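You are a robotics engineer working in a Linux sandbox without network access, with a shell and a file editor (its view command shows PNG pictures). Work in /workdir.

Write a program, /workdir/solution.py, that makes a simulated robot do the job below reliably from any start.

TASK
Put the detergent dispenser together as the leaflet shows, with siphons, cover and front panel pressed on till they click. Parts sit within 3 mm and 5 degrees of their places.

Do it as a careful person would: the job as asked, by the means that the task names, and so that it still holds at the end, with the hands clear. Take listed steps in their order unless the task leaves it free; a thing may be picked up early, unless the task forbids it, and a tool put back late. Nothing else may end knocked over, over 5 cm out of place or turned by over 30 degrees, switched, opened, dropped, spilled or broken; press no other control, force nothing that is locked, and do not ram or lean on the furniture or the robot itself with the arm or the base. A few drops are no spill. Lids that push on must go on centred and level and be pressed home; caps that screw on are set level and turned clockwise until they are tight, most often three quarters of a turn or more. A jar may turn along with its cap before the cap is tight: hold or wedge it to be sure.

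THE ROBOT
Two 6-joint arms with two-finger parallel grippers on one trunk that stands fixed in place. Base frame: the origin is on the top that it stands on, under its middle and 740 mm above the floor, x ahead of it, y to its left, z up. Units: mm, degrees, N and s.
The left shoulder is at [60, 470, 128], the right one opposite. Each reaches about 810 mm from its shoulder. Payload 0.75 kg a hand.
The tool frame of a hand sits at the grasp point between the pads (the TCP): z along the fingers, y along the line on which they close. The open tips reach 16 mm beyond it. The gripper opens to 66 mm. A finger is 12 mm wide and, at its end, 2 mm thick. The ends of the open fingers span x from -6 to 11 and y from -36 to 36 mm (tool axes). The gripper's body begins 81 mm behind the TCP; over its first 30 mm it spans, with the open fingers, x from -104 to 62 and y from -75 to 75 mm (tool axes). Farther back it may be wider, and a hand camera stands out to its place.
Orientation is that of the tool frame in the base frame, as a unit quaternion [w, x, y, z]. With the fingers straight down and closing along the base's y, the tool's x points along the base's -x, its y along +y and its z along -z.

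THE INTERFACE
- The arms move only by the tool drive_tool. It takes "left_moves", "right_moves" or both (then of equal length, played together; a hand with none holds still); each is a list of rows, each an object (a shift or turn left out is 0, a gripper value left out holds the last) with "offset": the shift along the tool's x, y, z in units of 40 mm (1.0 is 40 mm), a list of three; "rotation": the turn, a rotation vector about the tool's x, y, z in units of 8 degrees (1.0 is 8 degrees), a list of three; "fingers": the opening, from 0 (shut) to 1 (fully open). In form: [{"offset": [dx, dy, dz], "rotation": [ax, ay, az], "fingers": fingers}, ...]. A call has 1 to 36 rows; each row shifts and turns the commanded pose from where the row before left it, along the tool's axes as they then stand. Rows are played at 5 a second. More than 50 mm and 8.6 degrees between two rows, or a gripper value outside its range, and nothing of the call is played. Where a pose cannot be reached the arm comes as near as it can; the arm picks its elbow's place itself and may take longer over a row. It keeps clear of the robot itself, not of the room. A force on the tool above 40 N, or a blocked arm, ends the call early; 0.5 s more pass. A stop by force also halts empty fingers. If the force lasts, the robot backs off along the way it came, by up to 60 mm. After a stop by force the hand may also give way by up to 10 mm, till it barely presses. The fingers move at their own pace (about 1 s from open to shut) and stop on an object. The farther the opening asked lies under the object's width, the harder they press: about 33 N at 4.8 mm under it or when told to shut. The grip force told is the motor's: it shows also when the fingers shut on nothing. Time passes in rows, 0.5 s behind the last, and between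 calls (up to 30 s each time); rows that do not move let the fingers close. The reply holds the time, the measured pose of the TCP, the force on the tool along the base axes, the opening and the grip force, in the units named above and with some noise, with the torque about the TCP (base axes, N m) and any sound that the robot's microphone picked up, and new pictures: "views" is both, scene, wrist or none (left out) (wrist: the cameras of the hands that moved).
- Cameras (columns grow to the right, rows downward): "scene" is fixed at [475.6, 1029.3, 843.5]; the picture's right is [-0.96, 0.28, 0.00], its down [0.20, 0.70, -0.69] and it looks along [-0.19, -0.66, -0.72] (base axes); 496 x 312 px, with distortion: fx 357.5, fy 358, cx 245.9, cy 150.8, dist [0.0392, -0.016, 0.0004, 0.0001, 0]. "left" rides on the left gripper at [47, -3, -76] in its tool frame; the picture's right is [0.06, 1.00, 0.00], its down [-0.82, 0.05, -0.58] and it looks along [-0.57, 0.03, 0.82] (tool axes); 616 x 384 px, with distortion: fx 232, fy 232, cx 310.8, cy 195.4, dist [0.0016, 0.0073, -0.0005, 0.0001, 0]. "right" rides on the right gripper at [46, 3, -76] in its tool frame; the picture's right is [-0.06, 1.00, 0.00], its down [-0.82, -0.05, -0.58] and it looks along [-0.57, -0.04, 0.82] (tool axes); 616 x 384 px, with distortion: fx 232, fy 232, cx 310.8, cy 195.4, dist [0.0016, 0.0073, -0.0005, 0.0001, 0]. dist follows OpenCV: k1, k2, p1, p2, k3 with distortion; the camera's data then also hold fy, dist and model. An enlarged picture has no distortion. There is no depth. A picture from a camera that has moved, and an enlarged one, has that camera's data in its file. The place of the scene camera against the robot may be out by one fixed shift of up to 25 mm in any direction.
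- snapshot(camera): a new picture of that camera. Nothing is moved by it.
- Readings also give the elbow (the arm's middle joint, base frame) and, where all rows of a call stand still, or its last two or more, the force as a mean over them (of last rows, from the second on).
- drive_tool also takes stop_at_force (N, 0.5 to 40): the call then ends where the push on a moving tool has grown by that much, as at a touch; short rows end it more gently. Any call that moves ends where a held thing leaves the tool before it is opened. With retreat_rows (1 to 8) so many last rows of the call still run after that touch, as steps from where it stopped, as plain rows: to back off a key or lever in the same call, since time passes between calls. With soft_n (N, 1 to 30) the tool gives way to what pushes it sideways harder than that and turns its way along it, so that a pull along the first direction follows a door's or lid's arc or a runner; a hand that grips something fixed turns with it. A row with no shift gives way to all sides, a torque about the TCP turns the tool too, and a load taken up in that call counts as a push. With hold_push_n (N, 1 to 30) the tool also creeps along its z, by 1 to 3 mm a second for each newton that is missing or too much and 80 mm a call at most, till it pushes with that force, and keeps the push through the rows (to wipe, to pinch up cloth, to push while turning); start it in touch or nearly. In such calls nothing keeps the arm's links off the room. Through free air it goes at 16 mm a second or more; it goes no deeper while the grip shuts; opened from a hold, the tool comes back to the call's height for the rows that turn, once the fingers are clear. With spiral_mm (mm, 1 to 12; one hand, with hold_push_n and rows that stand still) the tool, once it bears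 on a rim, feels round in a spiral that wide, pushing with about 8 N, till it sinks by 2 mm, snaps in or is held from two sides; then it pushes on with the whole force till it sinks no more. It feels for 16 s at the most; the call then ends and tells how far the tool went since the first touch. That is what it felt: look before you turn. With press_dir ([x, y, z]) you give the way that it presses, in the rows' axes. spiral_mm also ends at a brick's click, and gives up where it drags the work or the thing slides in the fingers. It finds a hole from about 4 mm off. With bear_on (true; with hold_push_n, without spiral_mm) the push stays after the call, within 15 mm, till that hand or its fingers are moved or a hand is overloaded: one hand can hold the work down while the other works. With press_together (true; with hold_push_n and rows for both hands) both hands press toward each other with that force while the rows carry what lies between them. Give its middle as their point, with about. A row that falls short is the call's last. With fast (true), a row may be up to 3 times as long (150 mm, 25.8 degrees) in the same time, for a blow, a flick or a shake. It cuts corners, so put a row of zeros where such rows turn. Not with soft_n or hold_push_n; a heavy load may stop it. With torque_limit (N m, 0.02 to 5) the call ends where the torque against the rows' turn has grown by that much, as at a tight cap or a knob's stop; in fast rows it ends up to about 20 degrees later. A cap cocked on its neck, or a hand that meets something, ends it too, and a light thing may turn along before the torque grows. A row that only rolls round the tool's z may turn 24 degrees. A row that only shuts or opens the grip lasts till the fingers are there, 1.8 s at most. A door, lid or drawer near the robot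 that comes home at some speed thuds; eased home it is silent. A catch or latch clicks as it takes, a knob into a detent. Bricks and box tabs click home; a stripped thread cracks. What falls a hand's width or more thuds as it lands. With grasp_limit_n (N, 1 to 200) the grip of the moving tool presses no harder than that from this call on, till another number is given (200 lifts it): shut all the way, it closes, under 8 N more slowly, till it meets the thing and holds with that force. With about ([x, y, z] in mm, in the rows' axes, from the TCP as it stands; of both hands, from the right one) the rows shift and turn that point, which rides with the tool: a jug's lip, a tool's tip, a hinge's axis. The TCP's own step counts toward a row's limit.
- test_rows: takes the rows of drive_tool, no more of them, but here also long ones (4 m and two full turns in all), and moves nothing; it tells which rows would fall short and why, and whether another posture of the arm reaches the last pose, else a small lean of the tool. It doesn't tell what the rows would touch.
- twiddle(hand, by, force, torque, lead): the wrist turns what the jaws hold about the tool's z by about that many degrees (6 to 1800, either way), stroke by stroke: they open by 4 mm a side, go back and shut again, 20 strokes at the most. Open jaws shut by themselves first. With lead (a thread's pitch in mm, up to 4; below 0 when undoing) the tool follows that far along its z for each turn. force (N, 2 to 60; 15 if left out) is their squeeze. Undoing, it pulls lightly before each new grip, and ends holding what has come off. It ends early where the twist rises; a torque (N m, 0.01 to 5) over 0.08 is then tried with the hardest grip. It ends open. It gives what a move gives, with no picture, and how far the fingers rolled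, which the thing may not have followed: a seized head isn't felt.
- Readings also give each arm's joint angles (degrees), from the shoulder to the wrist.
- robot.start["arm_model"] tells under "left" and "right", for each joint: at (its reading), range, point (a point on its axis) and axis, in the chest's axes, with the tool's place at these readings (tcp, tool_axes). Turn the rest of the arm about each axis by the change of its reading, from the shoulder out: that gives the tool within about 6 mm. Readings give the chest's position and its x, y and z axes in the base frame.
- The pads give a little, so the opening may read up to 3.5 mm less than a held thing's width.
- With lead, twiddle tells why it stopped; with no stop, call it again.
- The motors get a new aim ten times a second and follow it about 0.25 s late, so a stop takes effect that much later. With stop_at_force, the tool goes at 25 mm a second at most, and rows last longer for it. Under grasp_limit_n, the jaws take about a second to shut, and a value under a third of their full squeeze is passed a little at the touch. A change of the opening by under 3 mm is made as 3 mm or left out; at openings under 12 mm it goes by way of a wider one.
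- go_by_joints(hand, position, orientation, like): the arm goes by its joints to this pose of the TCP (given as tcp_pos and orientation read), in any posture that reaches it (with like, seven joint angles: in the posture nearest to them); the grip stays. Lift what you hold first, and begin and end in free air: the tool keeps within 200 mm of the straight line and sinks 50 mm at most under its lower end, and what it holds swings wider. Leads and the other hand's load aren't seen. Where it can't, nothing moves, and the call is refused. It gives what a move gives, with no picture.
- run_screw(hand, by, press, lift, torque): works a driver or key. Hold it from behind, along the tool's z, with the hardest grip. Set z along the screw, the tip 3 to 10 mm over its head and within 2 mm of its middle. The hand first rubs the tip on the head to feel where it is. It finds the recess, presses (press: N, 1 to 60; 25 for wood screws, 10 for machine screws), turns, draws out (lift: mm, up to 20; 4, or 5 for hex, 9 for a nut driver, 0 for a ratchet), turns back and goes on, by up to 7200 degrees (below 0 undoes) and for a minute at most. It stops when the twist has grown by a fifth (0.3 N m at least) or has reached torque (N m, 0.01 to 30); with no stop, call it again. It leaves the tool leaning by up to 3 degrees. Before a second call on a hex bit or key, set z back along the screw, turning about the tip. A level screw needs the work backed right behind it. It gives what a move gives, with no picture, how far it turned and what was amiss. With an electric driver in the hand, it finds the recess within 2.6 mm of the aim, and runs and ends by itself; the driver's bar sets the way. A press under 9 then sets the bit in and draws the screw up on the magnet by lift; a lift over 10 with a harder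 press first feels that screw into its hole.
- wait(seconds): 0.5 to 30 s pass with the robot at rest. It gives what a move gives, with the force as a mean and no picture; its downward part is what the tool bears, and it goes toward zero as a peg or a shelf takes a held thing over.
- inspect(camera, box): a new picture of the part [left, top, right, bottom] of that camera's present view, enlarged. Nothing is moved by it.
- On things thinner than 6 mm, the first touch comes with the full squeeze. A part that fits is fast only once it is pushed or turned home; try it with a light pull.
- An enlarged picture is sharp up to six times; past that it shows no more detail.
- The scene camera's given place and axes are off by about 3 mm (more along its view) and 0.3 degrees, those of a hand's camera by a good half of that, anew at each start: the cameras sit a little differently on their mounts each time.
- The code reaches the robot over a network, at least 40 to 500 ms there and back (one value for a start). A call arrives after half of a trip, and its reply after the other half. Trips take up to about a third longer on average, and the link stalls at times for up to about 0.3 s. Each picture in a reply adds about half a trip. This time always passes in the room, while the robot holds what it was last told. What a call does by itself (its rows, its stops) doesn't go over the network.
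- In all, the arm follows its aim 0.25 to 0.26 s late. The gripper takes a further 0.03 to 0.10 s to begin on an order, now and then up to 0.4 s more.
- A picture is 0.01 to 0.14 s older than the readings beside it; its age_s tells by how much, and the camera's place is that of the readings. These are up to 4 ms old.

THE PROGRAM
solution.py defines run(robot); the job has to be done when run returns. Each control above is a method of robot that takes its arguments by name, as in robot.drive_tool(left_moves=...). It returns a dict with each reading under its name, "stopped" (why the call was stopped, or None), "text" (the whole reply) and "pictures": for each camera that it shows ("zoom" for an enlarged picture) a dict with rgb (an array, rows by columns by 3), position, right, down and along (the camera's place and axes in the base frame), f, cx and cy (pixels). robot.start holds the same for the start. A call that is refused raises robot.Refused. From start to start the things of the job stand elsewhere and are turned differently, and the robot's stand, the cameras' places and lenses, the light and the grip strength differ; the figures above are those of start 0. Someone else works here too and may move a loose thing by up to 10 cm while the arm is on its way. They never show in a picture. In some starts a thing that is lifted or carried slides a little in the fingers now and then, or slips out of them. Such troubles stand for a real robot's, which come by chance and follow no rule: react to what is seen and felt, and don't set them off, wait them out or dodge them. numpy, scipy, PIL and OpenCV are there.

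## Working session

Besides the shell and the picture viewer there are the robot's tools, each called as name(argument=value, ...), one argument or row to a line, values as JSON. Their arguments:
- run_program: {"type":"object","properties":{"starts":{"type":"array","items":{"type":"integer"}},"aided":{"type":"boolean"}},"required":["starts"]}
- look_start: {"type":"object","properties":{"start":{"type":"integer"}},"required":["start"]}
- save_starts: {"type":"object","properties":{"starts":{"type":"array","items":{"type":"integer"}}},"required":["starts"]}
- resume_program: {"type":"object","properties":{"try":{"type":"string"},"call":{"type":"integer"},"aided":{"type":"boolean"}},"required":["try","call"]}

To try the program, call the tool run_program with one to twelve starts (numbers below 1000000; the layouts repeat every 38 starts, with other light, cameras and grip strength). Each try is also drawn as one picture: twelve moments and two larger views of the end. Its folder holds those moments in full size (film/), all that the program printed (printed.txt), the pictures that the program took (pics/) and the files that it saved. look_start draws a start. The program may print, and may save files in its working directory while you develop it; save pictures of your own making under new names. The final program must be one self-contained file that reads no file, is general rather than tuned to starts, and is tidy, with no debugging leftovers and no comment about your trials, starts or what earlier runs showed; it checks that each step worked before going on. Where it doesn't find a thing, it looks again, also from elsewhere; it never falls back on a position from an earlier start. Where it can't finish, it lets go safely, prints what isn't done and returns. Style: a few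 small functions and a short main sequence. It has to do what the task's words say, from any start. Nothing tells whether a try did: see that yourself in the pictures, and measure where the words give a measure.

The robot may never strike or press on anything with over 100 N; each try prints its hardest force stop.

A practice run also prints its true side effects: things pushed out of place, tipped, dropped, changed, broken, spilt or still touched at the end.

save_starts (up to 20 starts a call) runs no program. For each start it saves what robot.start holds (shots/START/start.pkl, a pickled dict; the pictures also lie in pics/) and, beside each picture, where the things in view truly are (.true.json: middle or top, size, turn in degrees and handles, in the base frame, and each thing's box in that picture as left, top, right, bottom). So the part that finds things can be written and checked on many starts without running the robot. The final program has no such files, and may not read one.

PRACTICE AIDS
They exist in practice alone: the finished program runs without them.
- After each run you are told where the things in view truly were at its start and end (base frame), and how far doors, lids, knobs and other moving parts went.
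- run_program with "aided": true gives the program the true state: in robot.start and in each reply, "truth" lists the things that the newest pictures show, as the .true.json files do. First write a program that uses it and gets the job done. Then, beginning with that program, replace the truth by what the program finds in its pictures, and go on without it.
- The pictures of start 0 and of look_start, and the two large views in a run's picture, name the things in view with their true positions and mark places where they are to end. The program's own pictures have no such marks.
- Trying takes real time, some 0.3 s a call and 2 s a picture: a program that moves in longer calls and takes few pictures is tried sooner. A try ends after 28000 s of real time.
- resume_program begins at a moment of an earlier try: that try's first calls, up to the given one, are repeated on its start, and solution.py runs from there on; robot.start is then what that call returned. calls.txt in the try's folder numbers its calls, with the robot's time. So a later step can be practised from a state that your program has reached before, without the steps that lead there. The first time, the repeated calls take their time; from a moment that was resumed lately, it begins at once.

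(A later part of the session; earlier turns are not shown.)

```bash
cd /workdir && ls && wc -l src/* && cat src/a_geom* src/b_arm*
```

```text
dev
pics
runs
shots
solution.py
src
src_020
src_021
src_023
src_026
src_027
start0
   51 src/a_geom.py
  175 src/b_arm.py
  236 src/c_track.py
  148 src/d_parts.py
  122 src/e_plan.py
  282 src/f_see.py
  226 src/g_do.py
   20 src/z_main.py
 1260 total
import contextlib
import copy
import functools
import itertools

import cv2
import numpy as np
from scipy.spatial import ConvexHull
from scipy.spatial.transform import Rotation

inv, norm = np.linalg.inv, np.linalg.norm


# ---------------------------------------------------------------- geometry (mm, degrees)

def turn(axis, degrees):
    """A rigid turn about 'x', 'y', 'z' or a vector."""
    axis = np.eye(3)["xyz".index(axis)] if isinstance(axis, str) else unit(axis)
    return pose((0, 0, 0), cv2.Rodrigues(axis * np.radians(degrees))[0])


def pose(position, axes=np.eye(3)):
    T = np.eye(4)
    T[:3, :3], T[:3, 3] = axes, position
    return T


def shift(x, y, z):
    return pose((x, y, z))


def unit(v):
    return np.asarray(v, float) / norm(v, axis=-1, keepdims=True)


def apply(T, points):
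    return np.asarray(points, float) @ T[:3, :3].T + T[:3, 3]


def nudged(T, step):
    """T shifted by step[:3] and turned about its own origin by the rotation vector step[3:]."""
    return pose(T[:3, 3] + step[:3], Rotation.from_rotvec(step[3:], degrees=True).as_matrix() @ T[:3, :3])


def between(A, B):
    """The step that nudges A onto B."""
    return np.r_[B[:3, 3] - A[:3, 3], Rotation.from_matrix(B[:3, :3] @ A[:3, :3].T).as_rotvec(degrees=True)]


def heading(v):
    return np.degrees(np.arctan2(v[1], v[0]))


# ---------------------------------------------------------------- the arms

UPPER_ARM, FOREARM, WRIST, BEND = 305.9, 300.0, 199.8, 11.31
SHOULDERS = {"left": np.array([60.0, 470, 128]), "right": np.array([60.0, -470, 128])}
LOWEST, HIGHEST = np.array([-172, -101, 16, -150, 8, -173]), np.array([172, 67, 174, 150, 124, 173])
PLAY = np.array([0.3, 0.45, 0.35, 0.1, 0.12, 0.28])  # half of each joint's friction band
FINEST = np.array([0.05, 0.06, 0.07, 0.1, 0.1, 0.14])  # joint errors that are not worth a move
UNSURE = np.diag([12, 12, 2, 0.2, 0.2, 2, 0.5, 1, 1, 3, 3, 4]) ** 2  # of an arm's base and joint readings
DOWN = np.diag([-1.0, 1, -1, 1])
FULLY_OPEN = 66.0
STRONGEST = 33.0  # the push (N) at which pressing ends


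class Trouble(Exception):
    """A step cannot be done as planned."""


def forward(q):
    """The tool's pose about the shoulder at these joint angles."""
    waist = turn("z", q[0])
    upper, fore = waist @ turn("y", q[1] + BEND), waist @ turn("y", q[1] + q[2])
    tool = fore @ turn("z", q[3]) @ turn("y", q[4]) @ turn("z", q[5])
    return pose(UPPER_ARM * upper[:3, 2] + FOREARM * fore[:3, 2] + WRIST * tool[:3, 2], tool[:3, :3])


def inverse(T):
    """Joint angles for one or many tool poses about the shoulder; nan where it is too far."""
    x, y, z = np.moveaxis(T[..., :3, 3] - WRIST * T[..., :3, 2], -1, 0)
    far, waist, lean = np.sqrt(x * x + y * y + z * z), np.arctan2(y, x), np.arctan2(np.hypot(x, y), z)
    with np.errstate(invalid="ignore"):
        upper = lean - np.arccos((UPPER_ARM ** 2 + far ** 2 - FOREARM ** 2) / (2 * UPPER_ARM * far))
        fore = lean + np.arccos((FOREARM ** 2 + far ** 2 - UPPER_ARM ** 2) / (2 * FOREARM * far))
    c, s, cf, sf = (f(a)[..., None] for a in (waist, fore) for f in (np.cos, np.sin))
    ahead, side, up = c * T[..., 0, :3] + s * T[..., 1, :3], c * T[..., 1, :3] - s * T[..., 0, :3], T[..., 2, :3]
    across, along = cf * ahead - sf * up, sf * ahead + cf * up
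    wrist = (np.arctan2(side[..., 2], across[..., 2]), np.arccos(np.clip(along[..., 2], -1, 1)),
             np.arctan2(along[..., 1], -along[..., 0]))
    return np.degrees(np.stack([waist, upper, fore - upper, *wrist], -1)) + [0, -BEND, BEND, 0, 0, 0]


def camera_pose(picture):
    u, _, v = np.linalg.svd(np.c_[picture["right"], picture["down"], picture["along"]])
    return pose(picture["position"], u @ v)


class Arm:
    """One arm. It learns from pictures where its shoulder stands (base) and how far its joints misread (zero)."""

    def __init__(self, robot, hand):
        self.robot, self.hand, self.lens = robot, hand, robot.start["pictures"][hand]
        self.base, self.zero, self.doubt = pose(SHOULDERS[hand]), np.zeros(6), UNSURE
        self.clicks, self.holding = 0, False
        self.note(robot.start)
        self.aim, self.mount = self.q, inv(self.tool) @ camera_pose(self.lens)

    @property
    def tool(self):
        return self.base @ forward(self.q + self.zero)

    def joints(self, tools):
        return inverse(inv(self.base) @ tools) - self.zero

    def freedom(self, tools):
        """Degrees between these poses and the nearest joint limit; negative where they are out of reach."""
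        q = self.joints(tools)
        return np.nan_to_num(np.minimum(q - LOWEST, HIGHEST - q).min(-1), nan=-99)

    def note(self, reply):
        w, x, y, z = reply[self.hand + "_orientation"]
        self.q = inverse(pose(reply[self.hand + "_tcp_pos"] - SHOULDERS[self.hand], Rotation.from_quat([x, y, z, w]).as_matrix()))
        self.width = reply[self.hand + "_gripper_width"]
        self.force = self.base[:3, :3] @ reply.get(self.hand + "_mean force", reply[self.hand + "_ft_force"])
        self.clicks += "snap" in reply["text"] or "click" in reply["text"]

    def send(self, rows):
        """Plays rows; false if they were stopped."""
        for k in range(0, len(rows), 36):
            try:
                reply = self.robot.drive_tool(**{self.hand + "_moves": rows[k:k + 36]})
            except self.robot.Refused as refusal:
                raise Trouble(str(refusal))
            self.note(reply)
            if reply["stopped"]:
                self.aim = self.q
            if self.holding and ("left the tool" in (reply["stopped"] or "") or self.width < 0.4):
                self.holding = False
                raise Trouble("the part slipped out of the fingers")
            if reply["stopped"]:
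                return False
        return True

    def grip(self, opening):
        if abs(opening - self.width) > 1:
            self.send([{"fingers": float(np.clip(opening / FULLY_OPEN, 0, 1))}] + [{}] * 2)

    def follow(self, path, gain=0.5):
        """Goes through these joint angles; false if it was stopped. It learns that share of its miss.

        A joint that has to turn is aimed past its mark by its friction, the others are left slack."""
        start, here, aims = self.q, self.q, [self.aim]
        for q in path:
            if not np.all((q > LOWEST - 3) & (q < HIGHEST + 1.5)):
                raise Trouble("a pose is out of reach")
            turning = np.abs(q - here) > FINEST
            aim, here = np.where(turning, q + PLAY * np.sign(q - here), here), np.where(turning, q, here)
            aims += list(np.linspace(aims[-1], aim, int(np.abs(aim - aims[-1]) @ [1, 1, 1, 0.8, 0.8, 0.6] / 3.6) + 2)[1:])
        steps = [between(np.eye(4), inv(forward(a)) @ forward(b)) for a, b in zip(aims, aims[1:])]
        done = self.send([{"offset": list(s[:3] / 40), "rotation": list(s[3:] / 8)} for s in steps] + [{}] * 2)
        if done:
            miss = self.q - here
            self.aim = aims[-1] + gain * turning * miss.clip(-0.6, 0.6) + (gain > 0) * 0.8 * (miss - miss.clip(-0.9, 0.9))
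        self.doubt[6:, 6:] += np.eye(6) * 0.42 ** 2 * min(1, norm(self.q - start) / 40)
        return done

    def settle(self, target, within):
        """Corrects the pose in free air until it is as near to the target as asked."""
        for tries in range(9):
            miss = norm(between(self.tool, target) * (1, 1, 0.4, 1.2, 1.2, 1.6))
            if miss < within or tries == 8 or not self.follow([self.joints(target)], 0.3):
                break
        if miss > within + 2.5:
            raise Trouble("the hand does not get to where it is sent")

    def glide(self, target, way, force=12.0, pace=4.0):
        """Goes in short steps along the line that leads this way to the target, until a click or until
        something resists with that force. Returns the distance that is left."""
        clicks, lag, bent = self.clicks, 0.0, np.zeros(6)
        left = asked = (target - self.tool)[:3, 3] @ way
        while (asked > 0 or lag > 1.5) and lag < 30 and self.clicks == clicks:
            asked -= min(pace, asked) if lag < 1.5 else 1.5
            if not self.follow([self.joints(shift(*way * -asked) @ target) - bent], 0):
                break
            left = (target - self.tool)[:3, 3] @ way
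            lag, push = left - asked, -self.force @ way
            if push > max(force, STRONGEST) or (push > force and lag > 1.8) or left < 1:
                break
            if push < 7:
                self.aim = self.aim + 0.25 * np.clip(self.q - self.joints(shift(*way * -asked) @ target), -0.5, 0.5)
            else:
                bent += 0.4 * np.clip(self.q - self.joints(shift(*way * -left) @ target), -0.5, 0.5)
        if lag > 1.5:
            self.follow([self.q])
        return (target - self.tool)[:3, 3] @ way

    def camera(self, change=np.zeros(12)):
        return nudged(self.base, change[:6]) @ forward(self.q + self.zero + change[6:]) @ self.mount

    def sway(self):
        """How the camera moves with each of the twelve learnt numbers."""
        return np.array([between(self.camera(), self.camera(e)) for e in 0.01 * np.eye(12)]).T * 100

    def learn(self, camera, covariance):
        """Takes in that the camera was found at this pose."""
        for _ in range(3):
            H = self.sway()
            expected = H @ self.doubt @ H.T
            gain = self.doubt @ H.T @ inv(expected)
            change = gain @ between(self.camera(), camera)
            self.base, self.zero = nudged(self.base, change[:6]), self.zero + change[6:]
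        self.doubt = self.doubt - gain @ (expected - covariance) @ gain.T + np.diag([0.3, 0.3, 0.2, 0, 0, 0] + [0.12] * 6) ** 2

    def picture(self, points=None, margin=10):
        """A picture of the whole view, or enlarged round these points."""
        size = np.array(self.lens["rgb"].shape[1::-1], float)
        low, high = np.zeros(2), size
        if points is not None:
            p = apply(inv(self.camera()), points)
            px = self.lens["f"] * p[:, :2] / np.maximum(p[:, 2:], 10) + [self.lens["cx"], self.lens["cy"]]
            low, high = np.clip(px.min(0) - margin, 0, size), np.clip(px.max(0) + margin, 0, size)
        span = size * np.clip(((high - low) / size).max(), 0.17, 1)
        corner = np.clip((low + high - span) / 2, 0, size - span)
        box = [int(v) for v in np.r_[corner, corner + span]]
        return self.robot.inspect(camera=self.hand, box=box)["pictures"]["zoom"]
```

```bash
cd /workdir && cat src/g_do* src/z_main*
```

```text
# ---------------------------------------------------------------- handling

class Worker(Sight):
    """Moves the parts with the left hand while the right hand's camera watches."""

    def centred(self, hold):
        """The nearest hold in which the fingers lie flat on the part and have it in their middle."""
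        grip = self.carried.grips[self.grip]
        return nudged(np.eye(4), between(np.eye(4), hold @ grip) * (1, 0, 1, 0, 1, 0)) @ inv(grip)

    def close_views(self, corners):
        """Pictures round these points: from the working hand and, if they are at the tray, from the observer too."""
        at_tray, views = np.all(np.abs(corners.mean(0)[:2]) < (110, 130)), []
        for eye in (self.arm, self.observer)[:1 + int(at_tray)]:
            views.append(self.view(eye, np.vstack([corners, TRAY.corners]) if at_tray else None, 20))
            self.locate(eye, views[-1:])
            if not at_tray or np.ptp(corners, axis=0).max() < 80:
                views[-1] = self.view(eye, corners, 25)
        return views

    def measure(self, part, spread, *alternatives):
        """Looks at a part and corrects where it lies; returns the hand camera's picture of it."""
        views, others = self.close_views(apply(part.pose, part.shape.corners)), self.things(but=part)
        fit = max((fit_part(views, part, T, spread, others, len(views) == 1) for T in (part.pose, *alternatives)), key=lambda fit: fit.score)
        if fit.score < 0.25:
            raise Trouble(f"the {part.name} isn't where it was expected")
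        part.pose = fit.pose
        return views[0]

    def measure_hold(self):
        """Looks how the carried part sits between the fingers, where it may have slid or swung."""
        arm, part = self.arm, self.carried
        views = self.close_views(apply(arm.tool @ self.hold, part.shape.corners))
        pads = arm.tool @ shift(0, 0, 10)

        def attempt(swing, slide, starts):
            T = pads @ turn("y", swing) @ shift(0, 0, slide - 10) @ self.centred(self.hold)
            return fit_part(views, part, T, spread_about(apply(T, part.middle), pads, GRIPPED), self.things(), starts=starts)
        fit = attempt(0, 0, 200)
        if fit.score < 0.42:
            other = max((attempt(swing, slide, 60) for swing in range(-64, 65, 16) for slide in (-12, 0, 12, 24)), key=lambda fit: fit.score)
            fit = other if other.score > max(0.33, fit.score + 0.08) else fit
        if fit.score < (0.1 if part.shape.tube else 0.25):
            raise Trouble(f"the {part.name} isn't seen between the fingers")
        part.pose, self.hold = fit.pose, inv(arm.tool) @ fit.pose

    def tell_ends(self, part):
        """Looks at the ends of a siphon to find the open one."""
        contrasts = {0: 0.14, 35: 0.14}
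        for z in contrasts:
            end, outward = apply(part.pose, (0, 0, z)), part.pose[:3, 2] * (1 if z else -1)
            if outward[2] > -0.5:
                tools = self.terrain().viewpoints(self.arm, end, 220)
                facing = unit((tools @ self.arm.mount)[:, :3, 3] - end) @ unit(outward + 0.9 * Z)
                self.visit(tools, facing - np.linspace(0, 0.04, len(tools)))
                contrasts[z] = bore_contrast(self.measure(part, LOOSE), part, z)
        part.pose, part.sure = part.pose @ part.twin if contrasts[35] > contrasts[0] else part.pose, True

    def pick(self, part, grip):
        """Takes hold of a part; false if a close look shows that it lies otherwise than planned."""
        arm, expected = self.arm, part.pose
        arm.grip(FULLY_OPEN)
        self.travel(expected @ part.grips[grip] @ shift(0, 0, -HOVER))
        self.measure(part, LOOSE, *part.look_alikes(expected))
        if not part.alike(expected, part.pose):
            return False
        tool, shallow = part.pose @ part.grips[grip], part.costs[grip] > 0
        arm.grip(part.openings[grip])
        arm.follow([arm.joints(tool @ shift(0, 0, -22))])
        arm.settle(tool @ shift(0, 0, -22), 1.5)
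        left = arm.glide(tool @ shift(0, 0, 4 * shallow), tool[:3, 2], 8, 4 if shallow else 8)
        if left > 10:
            raise Trouble(f"the fingers met something before the {part.name}")
        if left > 1.5:
            arm.follow([arm.joints(arm.tool @ shift(0, 0, -0.7))], 0)
        arm.grip(0)
        if not max(0.5, part.widths[grip] - 4) < arm.width < part.widths[grip] + 2.5:
            raise Trouble(f"the fingers missed the {part.name}")
        self.carried, self.grip, arm.holding, part.moved, part.clicked = part, grip, True, True, False
        self.hold = self.centred(inv(arm.tool) @ part.pose)
        return True

    def let_go(self, wider=14):
        """Opens the fingers a little and draws them back."""
        arm = self.arm
        if self.carried:
            self.carried.pose = arm.tool @ self.hold
        self.carried, arm.holding = None, False
        arm.grip(arm.width + wider)
        back = np.array([arm.tool @ shift(0, 0, -d) for d in (4, 10, 20, 35, HOVER)])
        arm.follow(arm.joints(back[:1 + np.cumprod(arm.freedom(back[1:]) > 0).sum()]))

    def put_down(self, part, place, look=True):
        self.travel(shift(0, 0, 30) @ place @ inv(self.hold))
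        if look:
            self.measure_hold()
        self.arm.settle(shift(0, 0, 12) @ place @ inv(self.hold), 2)
        self.arm.glide(shift(0, 0, -8) @ place @ inv(self.hold), -Z, 8)

    def line_up(self, part, place, aside):
        """Brings the held part to this pose in free air, looking at it twice."""
        self.travel(shift(0, 0, 6) @ place @ inv(self.hold))
        for T, within in ((place, 1.2), (aside @ place, 0.7)):
            self.measure_hold()
            slid = between(np.eye(4), self.hold @ part.grips[self.grip])
            if slid[2] > 14 or abs(slid[4]) > 22:
                raise Trouble(f"the {part.name} has slid in the fingers")
            self.arm.settle(T @ inv(self.hold), within)

    def enter(self, part, mouth, skew):
        """Lowers the held part into the mouth of its place and sets it straight there; returns whether it then is."""
        arm, hold = self.arm, self.hold
        if arm.glide(mouth @ skew @ inv(hold), -Z) > 2:
            return False
        for _ in range(2):
            arm.follow([arm.joints(mouth @ inv(hold))])
        self.measure_hold()
        if not part.in_line(part.pose):
            return False
        self.hold = hold
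        return True

    def insert(self, part, place):
        """Lowers the held part into its place; where it catches, it is lifted and lined up anew."""
        arm = self.arm
        raised = place[2, 3] - part.goal[2, 3]
        entry, *mouths = (shift(0, 0, level - raised) @ place for level in part.levels)
        skew = max((turn("z", a) for a in part.skews), key=lambda S: min(5, arm.freedom(entry @ S @ inv(self.hold))))
        for misses in range(7):
            aside, clicks = shift(*0.25 * misses * np.array([np.cos(2.4 * misses), np.sin(2.4 * misses), 0])), arm.clicks
            self.line_up(part, entry @ skew, aside)
            if all(self.enter(part, aside @ mouth, skew) for mouth in mouths):
                home = aside @ place @ inv(self.hold)
                left = arm.glide(shift(0, 0, -4) @ home, -Z) - 4
                if part.push and left < 6 and arm.clicks == clicks:
                    left = arm.glide(shift(0, 0, -8) @ home, -Z, STRONGEST + min(misses, 3) * 2, 1.5) - 8
                part.clicked = arm.clicks > clicks
                if part.clicked or (left + raised < 6 + part.drop and (not part.push or misses > 1)):
                    return
        raise Trouble(f"the {part.name} does not go in")

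    def press(self, part):
        """Presses the part home with the shut fingertips."""
        arm, clicks = self.arm, self.arm.clicks
        tools = np.array([shift(*apply(part.pose, part.push)) @ turn("z", a) @ DOWN @ shift(0, 0, -16) for a in range(0, 360, 90)])
        tool = tools[np.argmin(np.abs(arm.joints(tools) - arm.q).sum(1) + 999 * (arm.freedom(tools) < 3))]
        self.travel(shift(0, 0, 15) @ tool)
        arm.grip(0)
        arm.settle(shift(0, 0, 8) @ tool, 1.2)
        arm.glide(shift(0, 0, -14) @ tool, -Z, STRONGEST + 5, 3)
        part.clicked |= arm.clicks > clicks
        self.let_go(0)
        self.check(part)

    def check(self, part, *alternatives):
        """Looks where a part has come to rest."""
        self.arm.grip(FULLY_OPEN)
        self.measure(part, FIRM if alternatives else LOOSE, *alternatives)

    def move(self, part):
        """Brings the part one step nearer to its place."""
        if not part.sure:
            self.tell_ends(part)
        grip, place, final = self.terrain(part).plan(self.arm, part)
        part.failures[grip] += 0.4
        if self.pick(part, grip):
            (self.insert if final else self.put_down)(part, place)
            self.let_go(part.openings[grip] - part.widths[grip] + 1)
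            self.check(part, *[shift(0, 0, part.goal[2, 3] - place[2, 3]) @ place] * int(final))

    def set_aside(self):
        """Puts the carried part down at a free spot, level if that can be done."""
        arm, part, terrain = self.arm, self.carried, self.terrain()
        now = arm.tool @ self.hold
        level = max((rest @ S for rest in (np.eye(4), *part.rests) for S in part.turns), key=lambda T: T[2, :3] @ now[2, :3])
        for rest in (level, pose((0, 0, 0), now[:3, :3])):
            spots = terrain.spots(part, [rest])
            tools = spots @ inv(self.hold)
            good = (np.minimum(arm.freedom(tools), arm.freedom(shift(0, 0, 30) @ tools)) > 3) & (terrain.gap(tools, HAND.cloud(16)) > 4)
            good &= terrain.gap(tools, finger_points(FULLY_OPEN)) > -6
            costs = np.abs(arm.joints(tools[good]) - arm.q).sum(1) + 0.5 * norm(spots[good, :2, 3] - (np.sign(now[0, 3]) * 210, -50), axis=1)
            if good.any():
                return self.put_down(part, spots[good][np.argmin(costs)], look=False)

    def recover(self):
        """Frees the hand, putting down what it still holds, and forgets where the loose parts were."""
        arm = self.arm
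        with contextlib.suppress(Trouble):
            if arm.holding:
                self.set_aside()
        with contextlib.suppress(Trouble):
            if self.carried or arm.tool[2, 3] < 105:
                self.let_go()
        for loose in self.parts:
            if not loose.done and loose.pose is not None:
                loose.pose, loose.last_seen = None, loose.pose

    def install(self, part):
        """Gets a part into its place and checks it there; returns whether it is."""
        last_seen = []
        for _ in range(16):
            try:
                if part.pose is None:
                    self.search(part, *last_seen)
                if part.pose is None:
                    return False
                if not part.in_line(part.pose) or part.miss(part.pose)[2] > (4 if part.push else 2.3):
                    self.move(part)
                elif part.push and not part.clicked:
                    self.press(part)
                else:
                    part.done, part.pose = True, part.goal if part.snug else part.pose
                    return True
            except (Trouble, ValueError) as trouble:
                print(f"{part.name}: {trouble}; looking again")
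                last_seen = [self.arm.tool[:3, 3]]
                self.recover()
        return False

    def withdraw(self):
        """Takes the hand up and away from the work."""
        with contextlib.suppress(Trouble):
            self.arm.grip(FULLY_OPEN)
            self.travel(*self.terrain().viewpoints(self.arm, np.array([0, -15, RIM]), 300))


def run(robot):
    worker = Worker(robot)
    parts = worker.parts
    try:
        worker.find_tray()
        worker.search(parts[0])
        worker.post_observer()
        for part in parts:
            if part.seat:
                part.goal = shift(*apply(part.seat.pose, (0, 0, 20))[:2], part.goal[2, 3])
            if not worker.install(part):
                break
    except (Trouble, ValueError, robot.Refused) as trouble:
        print(trouble)
        worker.recover()
    worker.withdraw()
    left = [part.name for part in parts if not part.done]
    print("Not done: " + ", ".join(left) if left else "The dispenser is put together.")
```

```bash
cd /workdir && cat src/c_track* src/d_parts*
```

```text
# ---------------------------------------------------------------- fitting shapes to the edges in pictures

def circle(radius, z):
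    return [(radius * np.cos(a), radius * np.sin(a), z) for a in np.linspace(0, 2 * np.pi, 13)]


class Shape:
    """A solid made of boxes (x0, x1, y0, y1, z0, z1), with points along the edges that a camera can see.

    marks are further lines as point lists; tube is (radius, z0, z1) of a round body; rounding gives the radius
    of the edges; pale says that its upward faces look brighter than what lies beside them, and tint which way
    its colour differs from that behind it; clutter is the share of further edges that it shows, and
    ornaments are the corners of patches that may show any."""

    def __init__(self, boxes, marks=(), hidden=(), tube=None, rounding=lambda p, t: 0, pale=False, trim=0.0,
                 clutter=0.0, ornaments=()):
        self.boxes = np.array(list(boxes) + list(hidden), float).reshape(-1, 3, 2)
        self.tube, self.pale, self.tint, self.clutter, self.ornaments = tube, pale, np.zeros(3), clutter, ornaments
        rows = [self.creases(box, trim) for box in self.boxes[:len(boxes)]] + [self.line(m) for m in marks]
        rows = np.vstack(rows + [np.zeros((0, 12))])
        self.points, self.tangents, self.faces = rows[:, :3], rows[:, 3:6], rows[:, 6:].reshape(-1, 2, 3)
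        self.radii = np.array([rounding(p, t) for p, t in zip(self.points, self.tangents)], float)
        self.corners = np.array([c for box in self.boxes for c in itertools.product(*box)])
        ends = self.corners if tube is None else np.vstack([circle(tube[0], z) for z in tube[1:]])
        self.hull = ends[ConvexHull(ends).vertices]

    @functools.cache
    def cloud(self, spacing):
        """Points all over the faces of the boxes."""
        faces = []
        for box, axis in itertools.product(self.boxes, range(3)):
            ticks = [box[k] if k == axis else np.linspace(*box[k], int(np.ptp(box[k]) / spacing) + 2) for k in range(3)]
            faces.append(np.stack(np.meshgrid(*ticks), -1).reshape(-1, 3))
        return np.unique(np.vstack(faces), axis=0)

    def contains(self, points, margin=0.0):
        p = points[:, None]
        return ((p > self.boxes[..., 0] - margin) & (p < self.boxes[..., 1] + margin)).all(2).any(1)

    def creases(self, box, trim):
        rows = []
        for a, i, j in itertools.product(range(3), (0, 1), (0, 1)):
            b, c = (a + 1) % 3, (a + 2) % 3
            u, v = np.eye(3)[b] * (2 * i - 1), np.eye(3)[c] * (2 * j - 1)
            length = box[a, 1] - box[a, 0] - 2 * trim
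            n = int(max(0, np.ceil(length / 1.5)))
            p = np.zeros((n, 3))
            p[:, a], p[:, b], p[:, c] = box[a, 0] + trim + (np.arange(n) + 0.5) * length / max(n, 1), box[b, i], box[c, j]
            free = ~np.any([self.contains(p + 0.1 * d) for d in (u + v, u - v, v - u)], axis=0)
            rows.append(np.c_[p, np.tile(np.r_[np.eye(3)[a], u, v], (n, 1))][free])
        return np.vstack(rows)

    @staticmethod
    def line(points):
        rows = []
        for a, b in zip(np.array(points[:-1], float), np.array(points[1:], float)):
            n = int(np.ceil(norm(b - a) / 1.5))
            rows += [np.r_[a + (b - a) * (k + 0.5) / n, unit(b - a), np.zeros(6)] for k in range(n)]
        return np.array(rows)

    def hides(self, eye, points):
        """Which of the points lie behind this solid as seen from eye (both in its own frame)."""
        ray = (points - eye).astype(np.float32)
        scale = 1 / np.where(np.abs(ray) < 1e-6, np.float32(1e-6), ray)
        near, far = np.float32(0), (1 - 0.05 / norm(ray, axis=1))[:, None]
        for k in range(3):
            a, b = (scale[:, k, None] * np.float32(self.boxes[:, k, s] + d - eye[k]) for s, d in ((0, 0.02), (1, -0.02)))
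            near, far = np.maximum(near, np.minimum(a, b)), np.minimum(far, np.maximum(a, b))
        return (near < far).any(1)

    def outline(self, eye):
        """Points, tangents and face normals of the edges that face eye."""
        if self.tube is None:
            keep = ~self.hides(eye, self.points)
            p, t, faces = self.points[keep], self.tangents[keep], self.faces[keep]
            corner, rim = faces.sum(1), unit(np.cross(t, eye - p))
            rim *= np.sign((rim * corner).sum(1, keepdims=True))
            both_seen = (np.einsum("nkc,nc->nk", faces, eye - p) > 0).all(1, keepdims=True)
            return p + self.radii[keep, None] * (np.where(both_seen, corner * 0.707, rim) - corner), t, faces
        r, z0, z1 = self.tube
        graze = np.arccos(min(1, r / max(r, np.hypot(eye[0], eye[1]))))
        toward = np.arctan2(eye[1], eye[0])
        rows = [self.line([(r * np.cos(a), r * np.sin(a), z) for z in (z0 + 1, z1 - 2)]) for a in (toward - graze, toward + graze)]
        ring = np.linspace(-np.pi, np.pi, 48, endpoint=False)
        for z, radius, face_seen in ((z0, r, eye[2] < z0), (z1 - 0.45, r - 0.45, eye[2] > z1)):
            a = toward + ring[(np.abs(ring) > graze) == face_seen]
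            rows.append(np.c_[radius * np.cos(a), radius * np.sin(a), z + 0 * a, -np.sin(a), np.cos(a), np.zeros((len(a), 7))])
        rows = np.vstack(rows)
        return rows[:, :3], rows[:, 3:6], rows[:, 6:].reshape(-1, 2, 3)


class View:
    """One picture without distortion and its camera's pose (z along the view); blind lists bodies that block it."""

    def __init__(self, picture, camera, blind=()):
        self.rgb = rgb = picture["rgb"]
        self.f, self.centre, self.camera = picture["f"], np.array([picture["cx"], picture["cy"]]), camera
        r, g, b = cv2.split(cv2.GaussianBlur(rgb.astype(np.float32), (0, 0), 0.6))
        grey = (r + g + b) / 3
        self.planes = cv2.merge([20 * np.sqrt(grey + 8), 70 * (r - b) / (grey + 25), 70 * (g - (r + b) / 2) / (grey + 25)])
        self.free = np.zeros(rgb.shape[:2], np.uint8)
        self.free[3:-3, 3:-3] = 1
        for hull in blind:
            outline = cv2.convexHull(np.round(self.project(hull)).astype(np.int32))
            cv2.fillConvexPoly(self.free, outline, 0)
            cv2.polylines(self.free, [outline], True, 0, 5)

    def project(self, points):
        p = apply(inv(self.camera), points)
        return self.centre + self.f * p[..., :2] / np.maximum(p[..., 2:], 1)

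    def at_height(self, px, z):
        """Where the rays through these pixels meet a level plane."""
        px = np.atleast_2d(px)
        rays = np.c_[(px - self.centre) / self.f, np.ones(len(px))] @ self.camera[:3, :3].T
        return self.camera[:3, 3] + rays * (z - self.camera[2, 3]) / np.minimum(rays[:, 2:], -0.05)

    def shows(self, px):
        h, w = self.free.shape
        return self.free[np.clip(px[..., 1], 0, h - 1).astype(int), np.clip(px[..., 0], 0, w - 1).astype(int)] > 0

    def frames(self, points):
        px = self.project(points)
        return np.all((px > 0) & (px < self.free.shape[::-1]))

    def read(self, image, px):
        px = px.astype(np.float32)
        return cv2.remap(image, px[..., 0], px[..., 1], cv2.INTER_LINEAR, borderMode=cv2.BORDER_REPLICATE)

    def visible_edges(self, shape, T, others, limit):
        """World points and tangents of a shape's edges in this view, a side of each, and how the picture changes toward it."""
        eye = self.camera[:3, 3]
        p, t, faces = shape.outline(apply(inv(T), eye))
        p, t, faces = apply(T, p), t @ T[:3, :3].T, faces @ T[:3, :3].T
        px = self.project(p)
        length = norm(self.project(p + 1.5 * t) - px, axis=1)
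        keep = self.shows(px) & ((p - eye) @ self.camera[:3, 2] > 20) & (length > 0.3 * self.f / norm(p - eye, axis=1))
        keep &= (np.arange(len(p)) * 0.618034) % 1 < min(1, limit / max(1, keep.sum())) * np.minimum(1, length / 2)
        for other, place in others:
            keep[keep] = ~other.hides(apply(inv(place), eye), apply(inv(place), p[keep]))
        p, t, faces = p[keep], t[keep], faces[keep]
        seen = np.einsum("nkc,nc->nk", faces, eye - p) > 0
        lit = shape.pale & (faces[..., 2] > 0.85) & seen
        tinted = ((seen.sum(1) == 1) | bool(shape.tube))[:, None] & shape.tint.any()
        side = -(np.where(tinted, seen, lit)[..., None] * faces[:, ::-1]).sum(1)
        side += apply(T, shape.corners.mean(0)) - p if shape.tube else 0
        return p, t, side, np.where(tinted, shape.tint, (1, 0, 0))

    def measure(self, p, t, side, change, reach):
        """The strongest steps in the picture across each edge point: normals, offsets (pixels) and strengths."""
        px = self.project(p)
        along = unit(self.project(p + 0.1 * t) - px)
        normal = along[:, ::-1] * [1, -1]
        line = px[:, None] + np.arange(-reach - 2, reach + 3)[:, None] * normal[:, None]
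        taps = [self.read(self.planes, line + k * along[:, None]) for k in (-2, 0, 2)]
        slope = np.gradient(sum(taps) / 3, axis=1)
        power = norm(slope, axis=2)
        a, b, c = power[:, :-2], power[:, 1:-1], power[:, 2:]
        offset = np.arange(-reach - 1, reach + 2) + 0.5 * (a - c) / np.minimum(a - 2 * b + c, -1e-6)
        skew = norm(taps[2] - taps[0], axis=2)[:, 1:-1] / 4
        strength = (b >= a) * (b > c) * b ** 2 / (b ** 2 + 9 * skew ** 2 + 12) * (0.75 + 0.25 * b / (b + 12))
        change = change * np.sign(((self.project(p + 0.1 * side) - px) * normal).sum(1, keepdims=True))
        wrong = np.einsum("nkc,nc->nk", slope[:, 1:-1], change) < -0.3 * b
        strength *= np.where(wrong, np.where(change[:, :1] == 0, 0.15, 0.3), 1) * self.shows(line[:, 1:-1])
        best = np.argsort(-strength, axis=1)[:, :3 if reach < 6 else 7]
        return normal, np.take_along_axis(offset, best, 1), np.take_along_axis(strength, best, 1)

    def sensitivity(self, p, normal, pivot):
        """Pixels that each point moves along its normal per mm and per degree about the pivot."""
        c = apply(inv(self.camera), p)
        g = np.c_[normal, -(normal * c[:, :2]).sum(1) / c[:, 2]] * self.f / c[:, 2:] @ self.camera[:3, :3].T
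        return np.c_[g, np.radians(np.cross(p - pivot, g))]


def best_steps(J, offset, strength, spread, bias, starts, count):
    """Steps that bring many edge points onto steps in the pictures, from several random beginnings, the best first.

    The few points that alone tell some way of moving count for more than the many along a long edge."""
    prior = inv(spread @ spread.T)
    lever = np.sqrt(np.einsum("ni,ij,nj->n", J, inv(J.T @ J + prior), J))
    vote = np.minimum(lever / lever.mean(), 8)
    step = np.random.default_rng(0).normal(size=(starts, 6)) @ spread.T * np.linspace(0, 1.2, starts)[:, None] ** 0.5
    wide = np.sqrt(((J @ spread) ** 2).sum(1))[:, None, None] * (0.3 if starts > 1 else 0)
    JJ = (J[:, :, None] * J[:, None]).reshape(-1, 36)
    for share in (1, 1, 0.7, 0.5, 0.35, 0.25, 0.15, 0.1, 0, 0, 0):
        sigma = np.maximum(1.0, wide * share)
        miss = offset[:, None] - (J @ step.T)[..., None]
        like = strength[:, None] * np.exp(-0.5 * (miss / sigma) ** 2)
        total = like.sum(2) + 0.15
        weight, pull = (x.sum(2) / total * vote[:, None] / (2 + sigma[..., 0] ** 2) for x in (like, like * miss))
        H = (weight.T @ JJ).reshape(-1, 6, 6) + prior
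        match = vote @ like.max(2) / vote.sum()
        score = match - 1.5 * ((step + bias) @ prior * (step + bias)).sum(1) / len(J)
        step = step + np.linalg.solve(H, (pull.T @ J - (step + bias) @ prior)[..., None])[..., 0]
    chosen = []
    for k in np.argsort(-score):
        if len(chosen) < count and all(np.abs(J @ (step[k] - step[j])).max() > 2.5 for j in chosen):
            chosen.append(k)
    return [(step[k], score[k], match[k], inv(H[k])) for k in chosen]


class Fit:
    """Moves a group of shapes, as one body, onto the edges in the views.

    spread is how far the body may be off (6 numbers or a 6 x 6 factor). The result is its pose, the share of
    its visible edges that were found (match), how many points were seen, and the remaining doubt."""

    def __init__(self, views, group, guess, spread, others=(), starts=200):
        spread = np.diag(spread) if np.ndim(spread) == 1 else spread
        found = [(0.0, 0.0, 0, guess, spread @ spread.T)]
        for search, limit, share in ((1, 350, 0.045), (0.3, 350, 0.012), (0, 700, 0.006), (0, 700, 0)):
            better, keep = [], 1 + int(min(starts, 200) * share)
            for *_, T, _ in found:
                J, offset, strength = self.collect(views, group, T, others, spread * search, limit)
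                if len(J) >= 12:
                    steps = best_steps(J, offset, strength, spread, between(guess, T), int(1 + starts * search ** 2), keep if search == 1 else 1)
                    better += [(score, match, len(J), nudged(T, step), covariance) for step, score, match, covariance in steps]
            found = sorted(better, key=lambda f: -f[0])[:keep] or found
        _, self.match, self.seen, self.pose, self.covariance = found[0]
        self.doubt = np.sqrt(np.diag(self.covariance))

    @staticmethod
    def collect(views, group, body, others, spread, limit):
        placed = [(shape, body @ T) for shape, T in group]
        rows = [(np.zeros((0, 6)), np.zeros((0, 7)), np.zeros((0, 7)))]
        for view, (k, (shape, T)) in itertools.product(views, enumerate(placed)):
            p, t, *looks = view.visible_edges(shape, T, placed[:k] + placed[k + 1:] + list(others), limit)
            if len(p):
                sway = max(norm(view.sensitivity(p, np.tile(n, (len(p), 1)), body[:3, 3]) @ spread, axis=1).mean()
                           for n in np.eye(2))
                normal, *found = view.measure(p, t, *looks, int(min(3 + 2.5 * sway, 120)))
                rows.append((view.sensitivity(p, normal, body[:3, 3]),
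                             *(np.pad(x, ((0, 0), (0, 7 - x.shape[1]))) for x in found)))
        return (np.vstack(x) for x in zip(*rows))


# ---------------------------------------------------------------- the things of the job
# The work frame has its origin on the table under the tray's middle; x points to the inserts, y to the back wall.

DECK, FLOOR, RIM = 11.4, 15.4, 63.3  # heights of the board's top and of the tray's floor and rim
X, Y, Z = np.eye(3)
TINTS = {"pale": (0, 0, 0), "teal": (0, -1, 2.5), "yellow": (0, 1, 3), "blue": (0, -2, 0)}  # in a view's planes


def mirrored(boxes, axis):
    """The boxes together with their mirror images."""
    boxes = np.array(boxes, float).reshape(-1, 3, 2)
    images = boxes.copy()
    images[:, axis] = -boxes[:, axis, ::-1]
    return list(np.vstack([boxes, images]).reshape(-1, 6))


def moved(boxes, x, y):
    return [np.add(box, (x, x, y, y, 0, 0)) for box in boxes]


def rectangle(x0, x1, y0, y1, z):
    return [(x0, y0, z), (x1, y0, z), (x1, y1, z), (x0, y1, z), (x0, y0, z)]


TRAY = Shape(
    mirrored([(82.4, 85.2, -100, 100, DECK, RIM), (84, 89.5, -89.3, 100, 49, 51.5)], 0)
    + mirrored([(-85.2, 85.2, 97.3, 100, DECK, RIM)], 1) + [(-85.2, 85.2, -100, 100, DECK, FLOOR)]
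    + moved(mirrored(mirrored([(2, 5, 91.3, 99, 14, 56)], 0), 1), 8, 0) + mirrored([(-84, -76.5, 2, 5, 14, 56)], 1)
    + mirrored([(28.2, 64, 15.3, 18.2, 14, 25.3), (28.2, 64, 71.8, 74.7, 14, 25.3)], 1)
    + mirrored(moved(mirrored([(5.5, 10, -112.5, -99, 23.5, 45.3)], 0) + [(-10, 10, -112.5, -109.9, 23.5, 45.3)], 55, 0), 0),
    marks=[rectangle(18.1, 73.9, y - 7.9, y + 7.9, FLOOR + 0.2) for y in (-45, 45)], pale=True)
BOARD = Shape(
    [(-350, 350, -174.5, 124.5, 0, 11)] + mirrored([(85.3, 94, -30, 30, 5, 18)], 0) + mirrored([(-30, 30, 100.2, 109, 5, 18)], 1)
    + moved(mirrored([(2, 9, -25, 25, 5, 23)], 0), -155.5, -5)
    + moved(mirrored(mirrored([(2, 9, 58.2, 82.2, 5, 23)], 0), 1), -225.5, -5))
FIXED = [(TRAY, np.eye(4)), (BOARD, np.eye(4))]
DIVIDER = Shape([(-96.7, 96.7, -1.55, 1.55, 0, 48)] + mirrored([(2, 5.1, -7.5, 7.5, 3, 40)], 0), pale=True)
BAFFLE = Shape([(-43.7, 43.7, -1.5, 1.5, 0, 38), (-13.9, 13.9, -1.5, 1.5, 30, 54)], pale=True, clutter=np.inf)
INSERT = Shape(
    mirrored([(32.2, 34.9, -25.9, 25.9, 0, 40)], 0) + mirrored([(-34.9, 34.9, 23.2, 25.9, 0, 40)], 1) + [(-34.9, 34.9, -25.9, 25.9, 0, 2.5)],
    marks=[circle(2.8, 30)], pale=True, trim=4, clutter=0.33,
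    rounding=lambda p, t: 0 if norm(p[:2]) < 10 else 4 if p[2] < 1 or t[2] else 1.1)
SIPHON = Shape([], hidden=[(-7, 7, -7, 7, 0, 35)], tube=(8, 0, 35), clutter=np.inf)
COVER = Shape(
    mirrored([(23.9, 39.2, -100.1, 100.1, 5, 7.4)], 0) + mirrored([(-39.2, 39.2, 66, 100.1, 5, 7.4)], 1)
    + [(-39.2, 39.2, -44.2, 44.2, 5, 7.4), (-19.8, 19.8, -5.8, 5.8, 6, 25)], hidden=[(-20, 20, -40, 40, 0, 6)], pale=True)
PANEL = Shape(
    [(-95.1, 95.1, -15.6, 0, 0, 72)] + mirrored([(47.1, 63, -1, 12.8, 34.1, 44), (50, 60.1, 4.6, 10.7, 19, 35), (50, 60.1, 9, 10.7, 15, 20)], 0),
    pale=True, rounding=lambda p, t: 1.2 * (p[1] < 0.1),
    ornaments=np.array([list(itertools.product(x, [-15.8], z)) for x, z in (((-90, 0), (42, 66)), ((-54, 54), (3, 36)))]))

FINGER = np.array([(16, 6, 0, 2), (-31, 21, 3, 24), (-50, 30, 5, 26), (-72, 21, 5, 26)], float)  # z, half width, inside, outside
HAND = Shape([(-28, 28, -75, 75, -100, -73), (28, 64, -12, 8, -89, -68), (-106, -58, -29, 29, -142, -96), (-38, 30, -35, 35, -230, -86)])


def pinches(point, closing, approach, width, room, tilts=(0,), gap=7.0, cost=0.0):
    """Grips, tilted about the closing line, whose foremost corners go room beyond a point: (pose, width, opening, cost)."""
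    grips = []
    for tilt, side in itertools.product(tilts, (1, -1)):
        z, y = turn(closing, tilt)[:3, :3] @ approach, side * closing
        x = np.cross(y, z)
        tip = point + approach * room - 6 * np.sign(round(x @ approach, 3)) * x
        grips.append((pose(tip - 16 * z, np.c_[x, y, z]), width, min(FULLY_OPEN, width + 2 * gap), cost))
    return grips


class Part:
    """A loose part. Its own frame is upright as it goes in.

    It is lined up at the first of its levels (heights above its goal), turned by one of its skews to gain room, and
    set straight at the second. turns are the yaws that look the same; rests are the ways in which it may be put down,
    lies the further ways in which it may be found; it may be let go drop mm above its goal; push is where it is
    pressed till it clicks; seat is the part that it sits on; snug says that its place leaves it next to no play."""

    def __init__(self, name, shape, colour, goal, levels, grips, skews=(0,), turns=(0, 180), rests=(), lies=(),
                 drop=0, push=None, holder=None, seat=None, snug=True):
        self.name, self.shape, self.colour, self.goal, self.levels, self.skews = name, copy.copy(shape), colour, goal, levels, skews
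        self.shape.tint = np.array(TINTS[colour])
        self.turns, self.rests, self.drop, self.push, self.seat = [turn("z", a) for a in turns], rests, drop, push, seat
        self.grips, self.widths, self.openings, self.costs = map(np.array, zip(*[(S @ T, *more) for S in self.turns for T, *more in grips]))
        self.lies, self.middle = [*rests, *lies], shape.boxes.min(0)[:, 0] / 2 + shape.boxes.max(0)[:, 1] / 2
        self.twin = shift(*self.middle * (1, 0, 1)) @ turn("y", 180) @ shift(*self.middle * (-1, 0, -1))  # the other way up
        self.pose, self.last_seen, self.sure, self.moved, self.clicked, self.done = None, holder, False, False, False, False
        self.snug, self.failures = snug, np.zeros(len(self.grips))

    def resting(self, T):
        """T raised or lowered so that the part stands on the board."""
        return shift(0, 0, DECK - apply(T, self.shape.hull)[:, 2].min()) @ T

    def oddness(self, T):
        """How unlikely the part is to lie so: aslant along its length, leaning, or upside down."""
        up = np.abs(T[2, :3])
        leaning = np.arccos(min(1, max(up[2], norm(up[:2]) if self.shape.tube else up[:2].max())))
        return 0.25 * up[0] * norm(T[:2, 0]) * (not self.shape.tube) + min(0.1, leaning / 2) + 0.1 * (T[2, 2] < -0.8)

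    def look_alikes(self, T):
        """The poses of a pale part that are easily taken for this one: lying the other way up, or standing back to front."""
        if abs(T[2, 2]) < 0.8:
            return [T @ self.twin] * (self.colour == "pale")
        return [T @ shift(0, self.shape.boxes[0, 1].sum(), 0) @ turn("z", 180)] * (len(self.turns) == 1)

    def alike(self, A, B):
        near = norm(apply(A, self.middle) - apply(B, self.middle)) < 8
        return near and any(norm(between(A @ S, B)[3:]) < 20 for S in self.turns)

    def miss(self, T):
        """The step from the goal to this pose, about the part's middle."""
        middle = shift(*self.middle)
        step = min((between(self.goal @ S @ middle, T @ middle) for S in self.turns), key=lambda step: norm(step[3:]))
        return step * (1, 1, 1, 1, 1, self.shape.tube is None)

    def in_line(self, T):
        """Whether the part, lying so, is straight at or over its goal."""
        miss = self.miss(T)
        return norm(miss[:2]) < 2.6 and norm(miss[3:]) < 4.5 and abs(miss[5]) * np.ptp(self.shape.corners) < 400


def leaflet():
    """The parts in the order in which they go in."""
    flips = (0, 20, -20, 37, -37, 45, -45, 53, -53)
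    upright, lying = np.eye(4), turn("x", 90)
    parts = [
        Part("long divider", DIVIDER, "pale", shift(8, 0, FLOOR) @ turn("z", 90), (55, 45),
             pinches((23, 0, 30), Y, -Z, 3, 10) + pinches((0, 4.5, 29), X, -Y, 10, 2.3, flips, cost=2), skews=(11, -11),
             rests=[lying], lies=[turn("x", 60), turn("x", 35), upright], drop=20, holder=shift(-225.5, -5, DECK) @ turn("z", 90)),
        Part("liquid baffle", BAFFLE, "teal", shift(-38, 0, FLOOR), (55, 45),
             pinches((0, 0, 38), Y, -Z, 3, 10) + pinches((0, 0, 47), X, -Y, 28, 1, flips, cost=2), skews=(-18, 18),
             rests=[lying], lies=[turn("x", 60), turn("x", 35), upright], holder=shift(-155.5, -5, DECK) @ turn("z", 90))]
    places = (("bleach", "yellow", 45), ("softener", "blue", -45))
    box_grips = (pinches((0, 0, 33), Y, -Z, 52, 9) + pinches((0, 24.6, 33), Y, -Z, 2.5, 9, gap=6, cost=2)
                 + [g for way in (X, Z) for g in pinches((0, 0, 20), Y, way, 52, 6, flips, cost=3)]
                 + pinches((0, 0, 20), Y, -Z, 52, 6, flips[3:], cost=3) + pinches((0, 20, 20), Z, -Y, 40, 12, flips, cost=3)
                 + pinches((28, 0, 20), Z, -X, 40, 12, flips, cost=3))
    parts += [Part(name + " insert", INSERT, colour, shift(46, y, FLOOR), (55, 42), box_grips, snug=False,
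                   rests=[upright, turn("y", 90)], lies=[lying, turn("x", 180)]) for name, colour, y in places]
    parts += [Part(name + " siphon", SIPHON, colour, shift(46, y, FLOOR + 4), (34,),
                   pinches((0, 0, 29), Y, -Z, 16, 7, gap=6) + pinches((0, 0, 25), X, -Y, 16, 6, flips, gap=6, cost=1),
                   turns=range(0, 360, 30), rests=[upright, lying], push=(0, 0, 35), seat=insert)
              for (name, colour, y), insert in zip(places, parts[2:])]
    return parts + [
        Part("cover", COVER, "pale", shift(46, 0, RIM - 5), (14,),
             pinches((0, 0, 18), Y, -Z, 12, 7), rests=[upright], push=(0, 0, 25)),
        Part("front panel", PANEL, "pale", shift(0, -115.4, DECK), (44,),
             pinches((0, -7.8, 58), Y, -Z, 15.6, 10, gap=5)
             + [g for x in (55, -55) for g in pinches((x, 6.4, 41), X, -Y, 16, 5.4, flips, cost=2)],
             turns=(0,), rests=[upright, lying], push=(0, -7.8, 72))]
```

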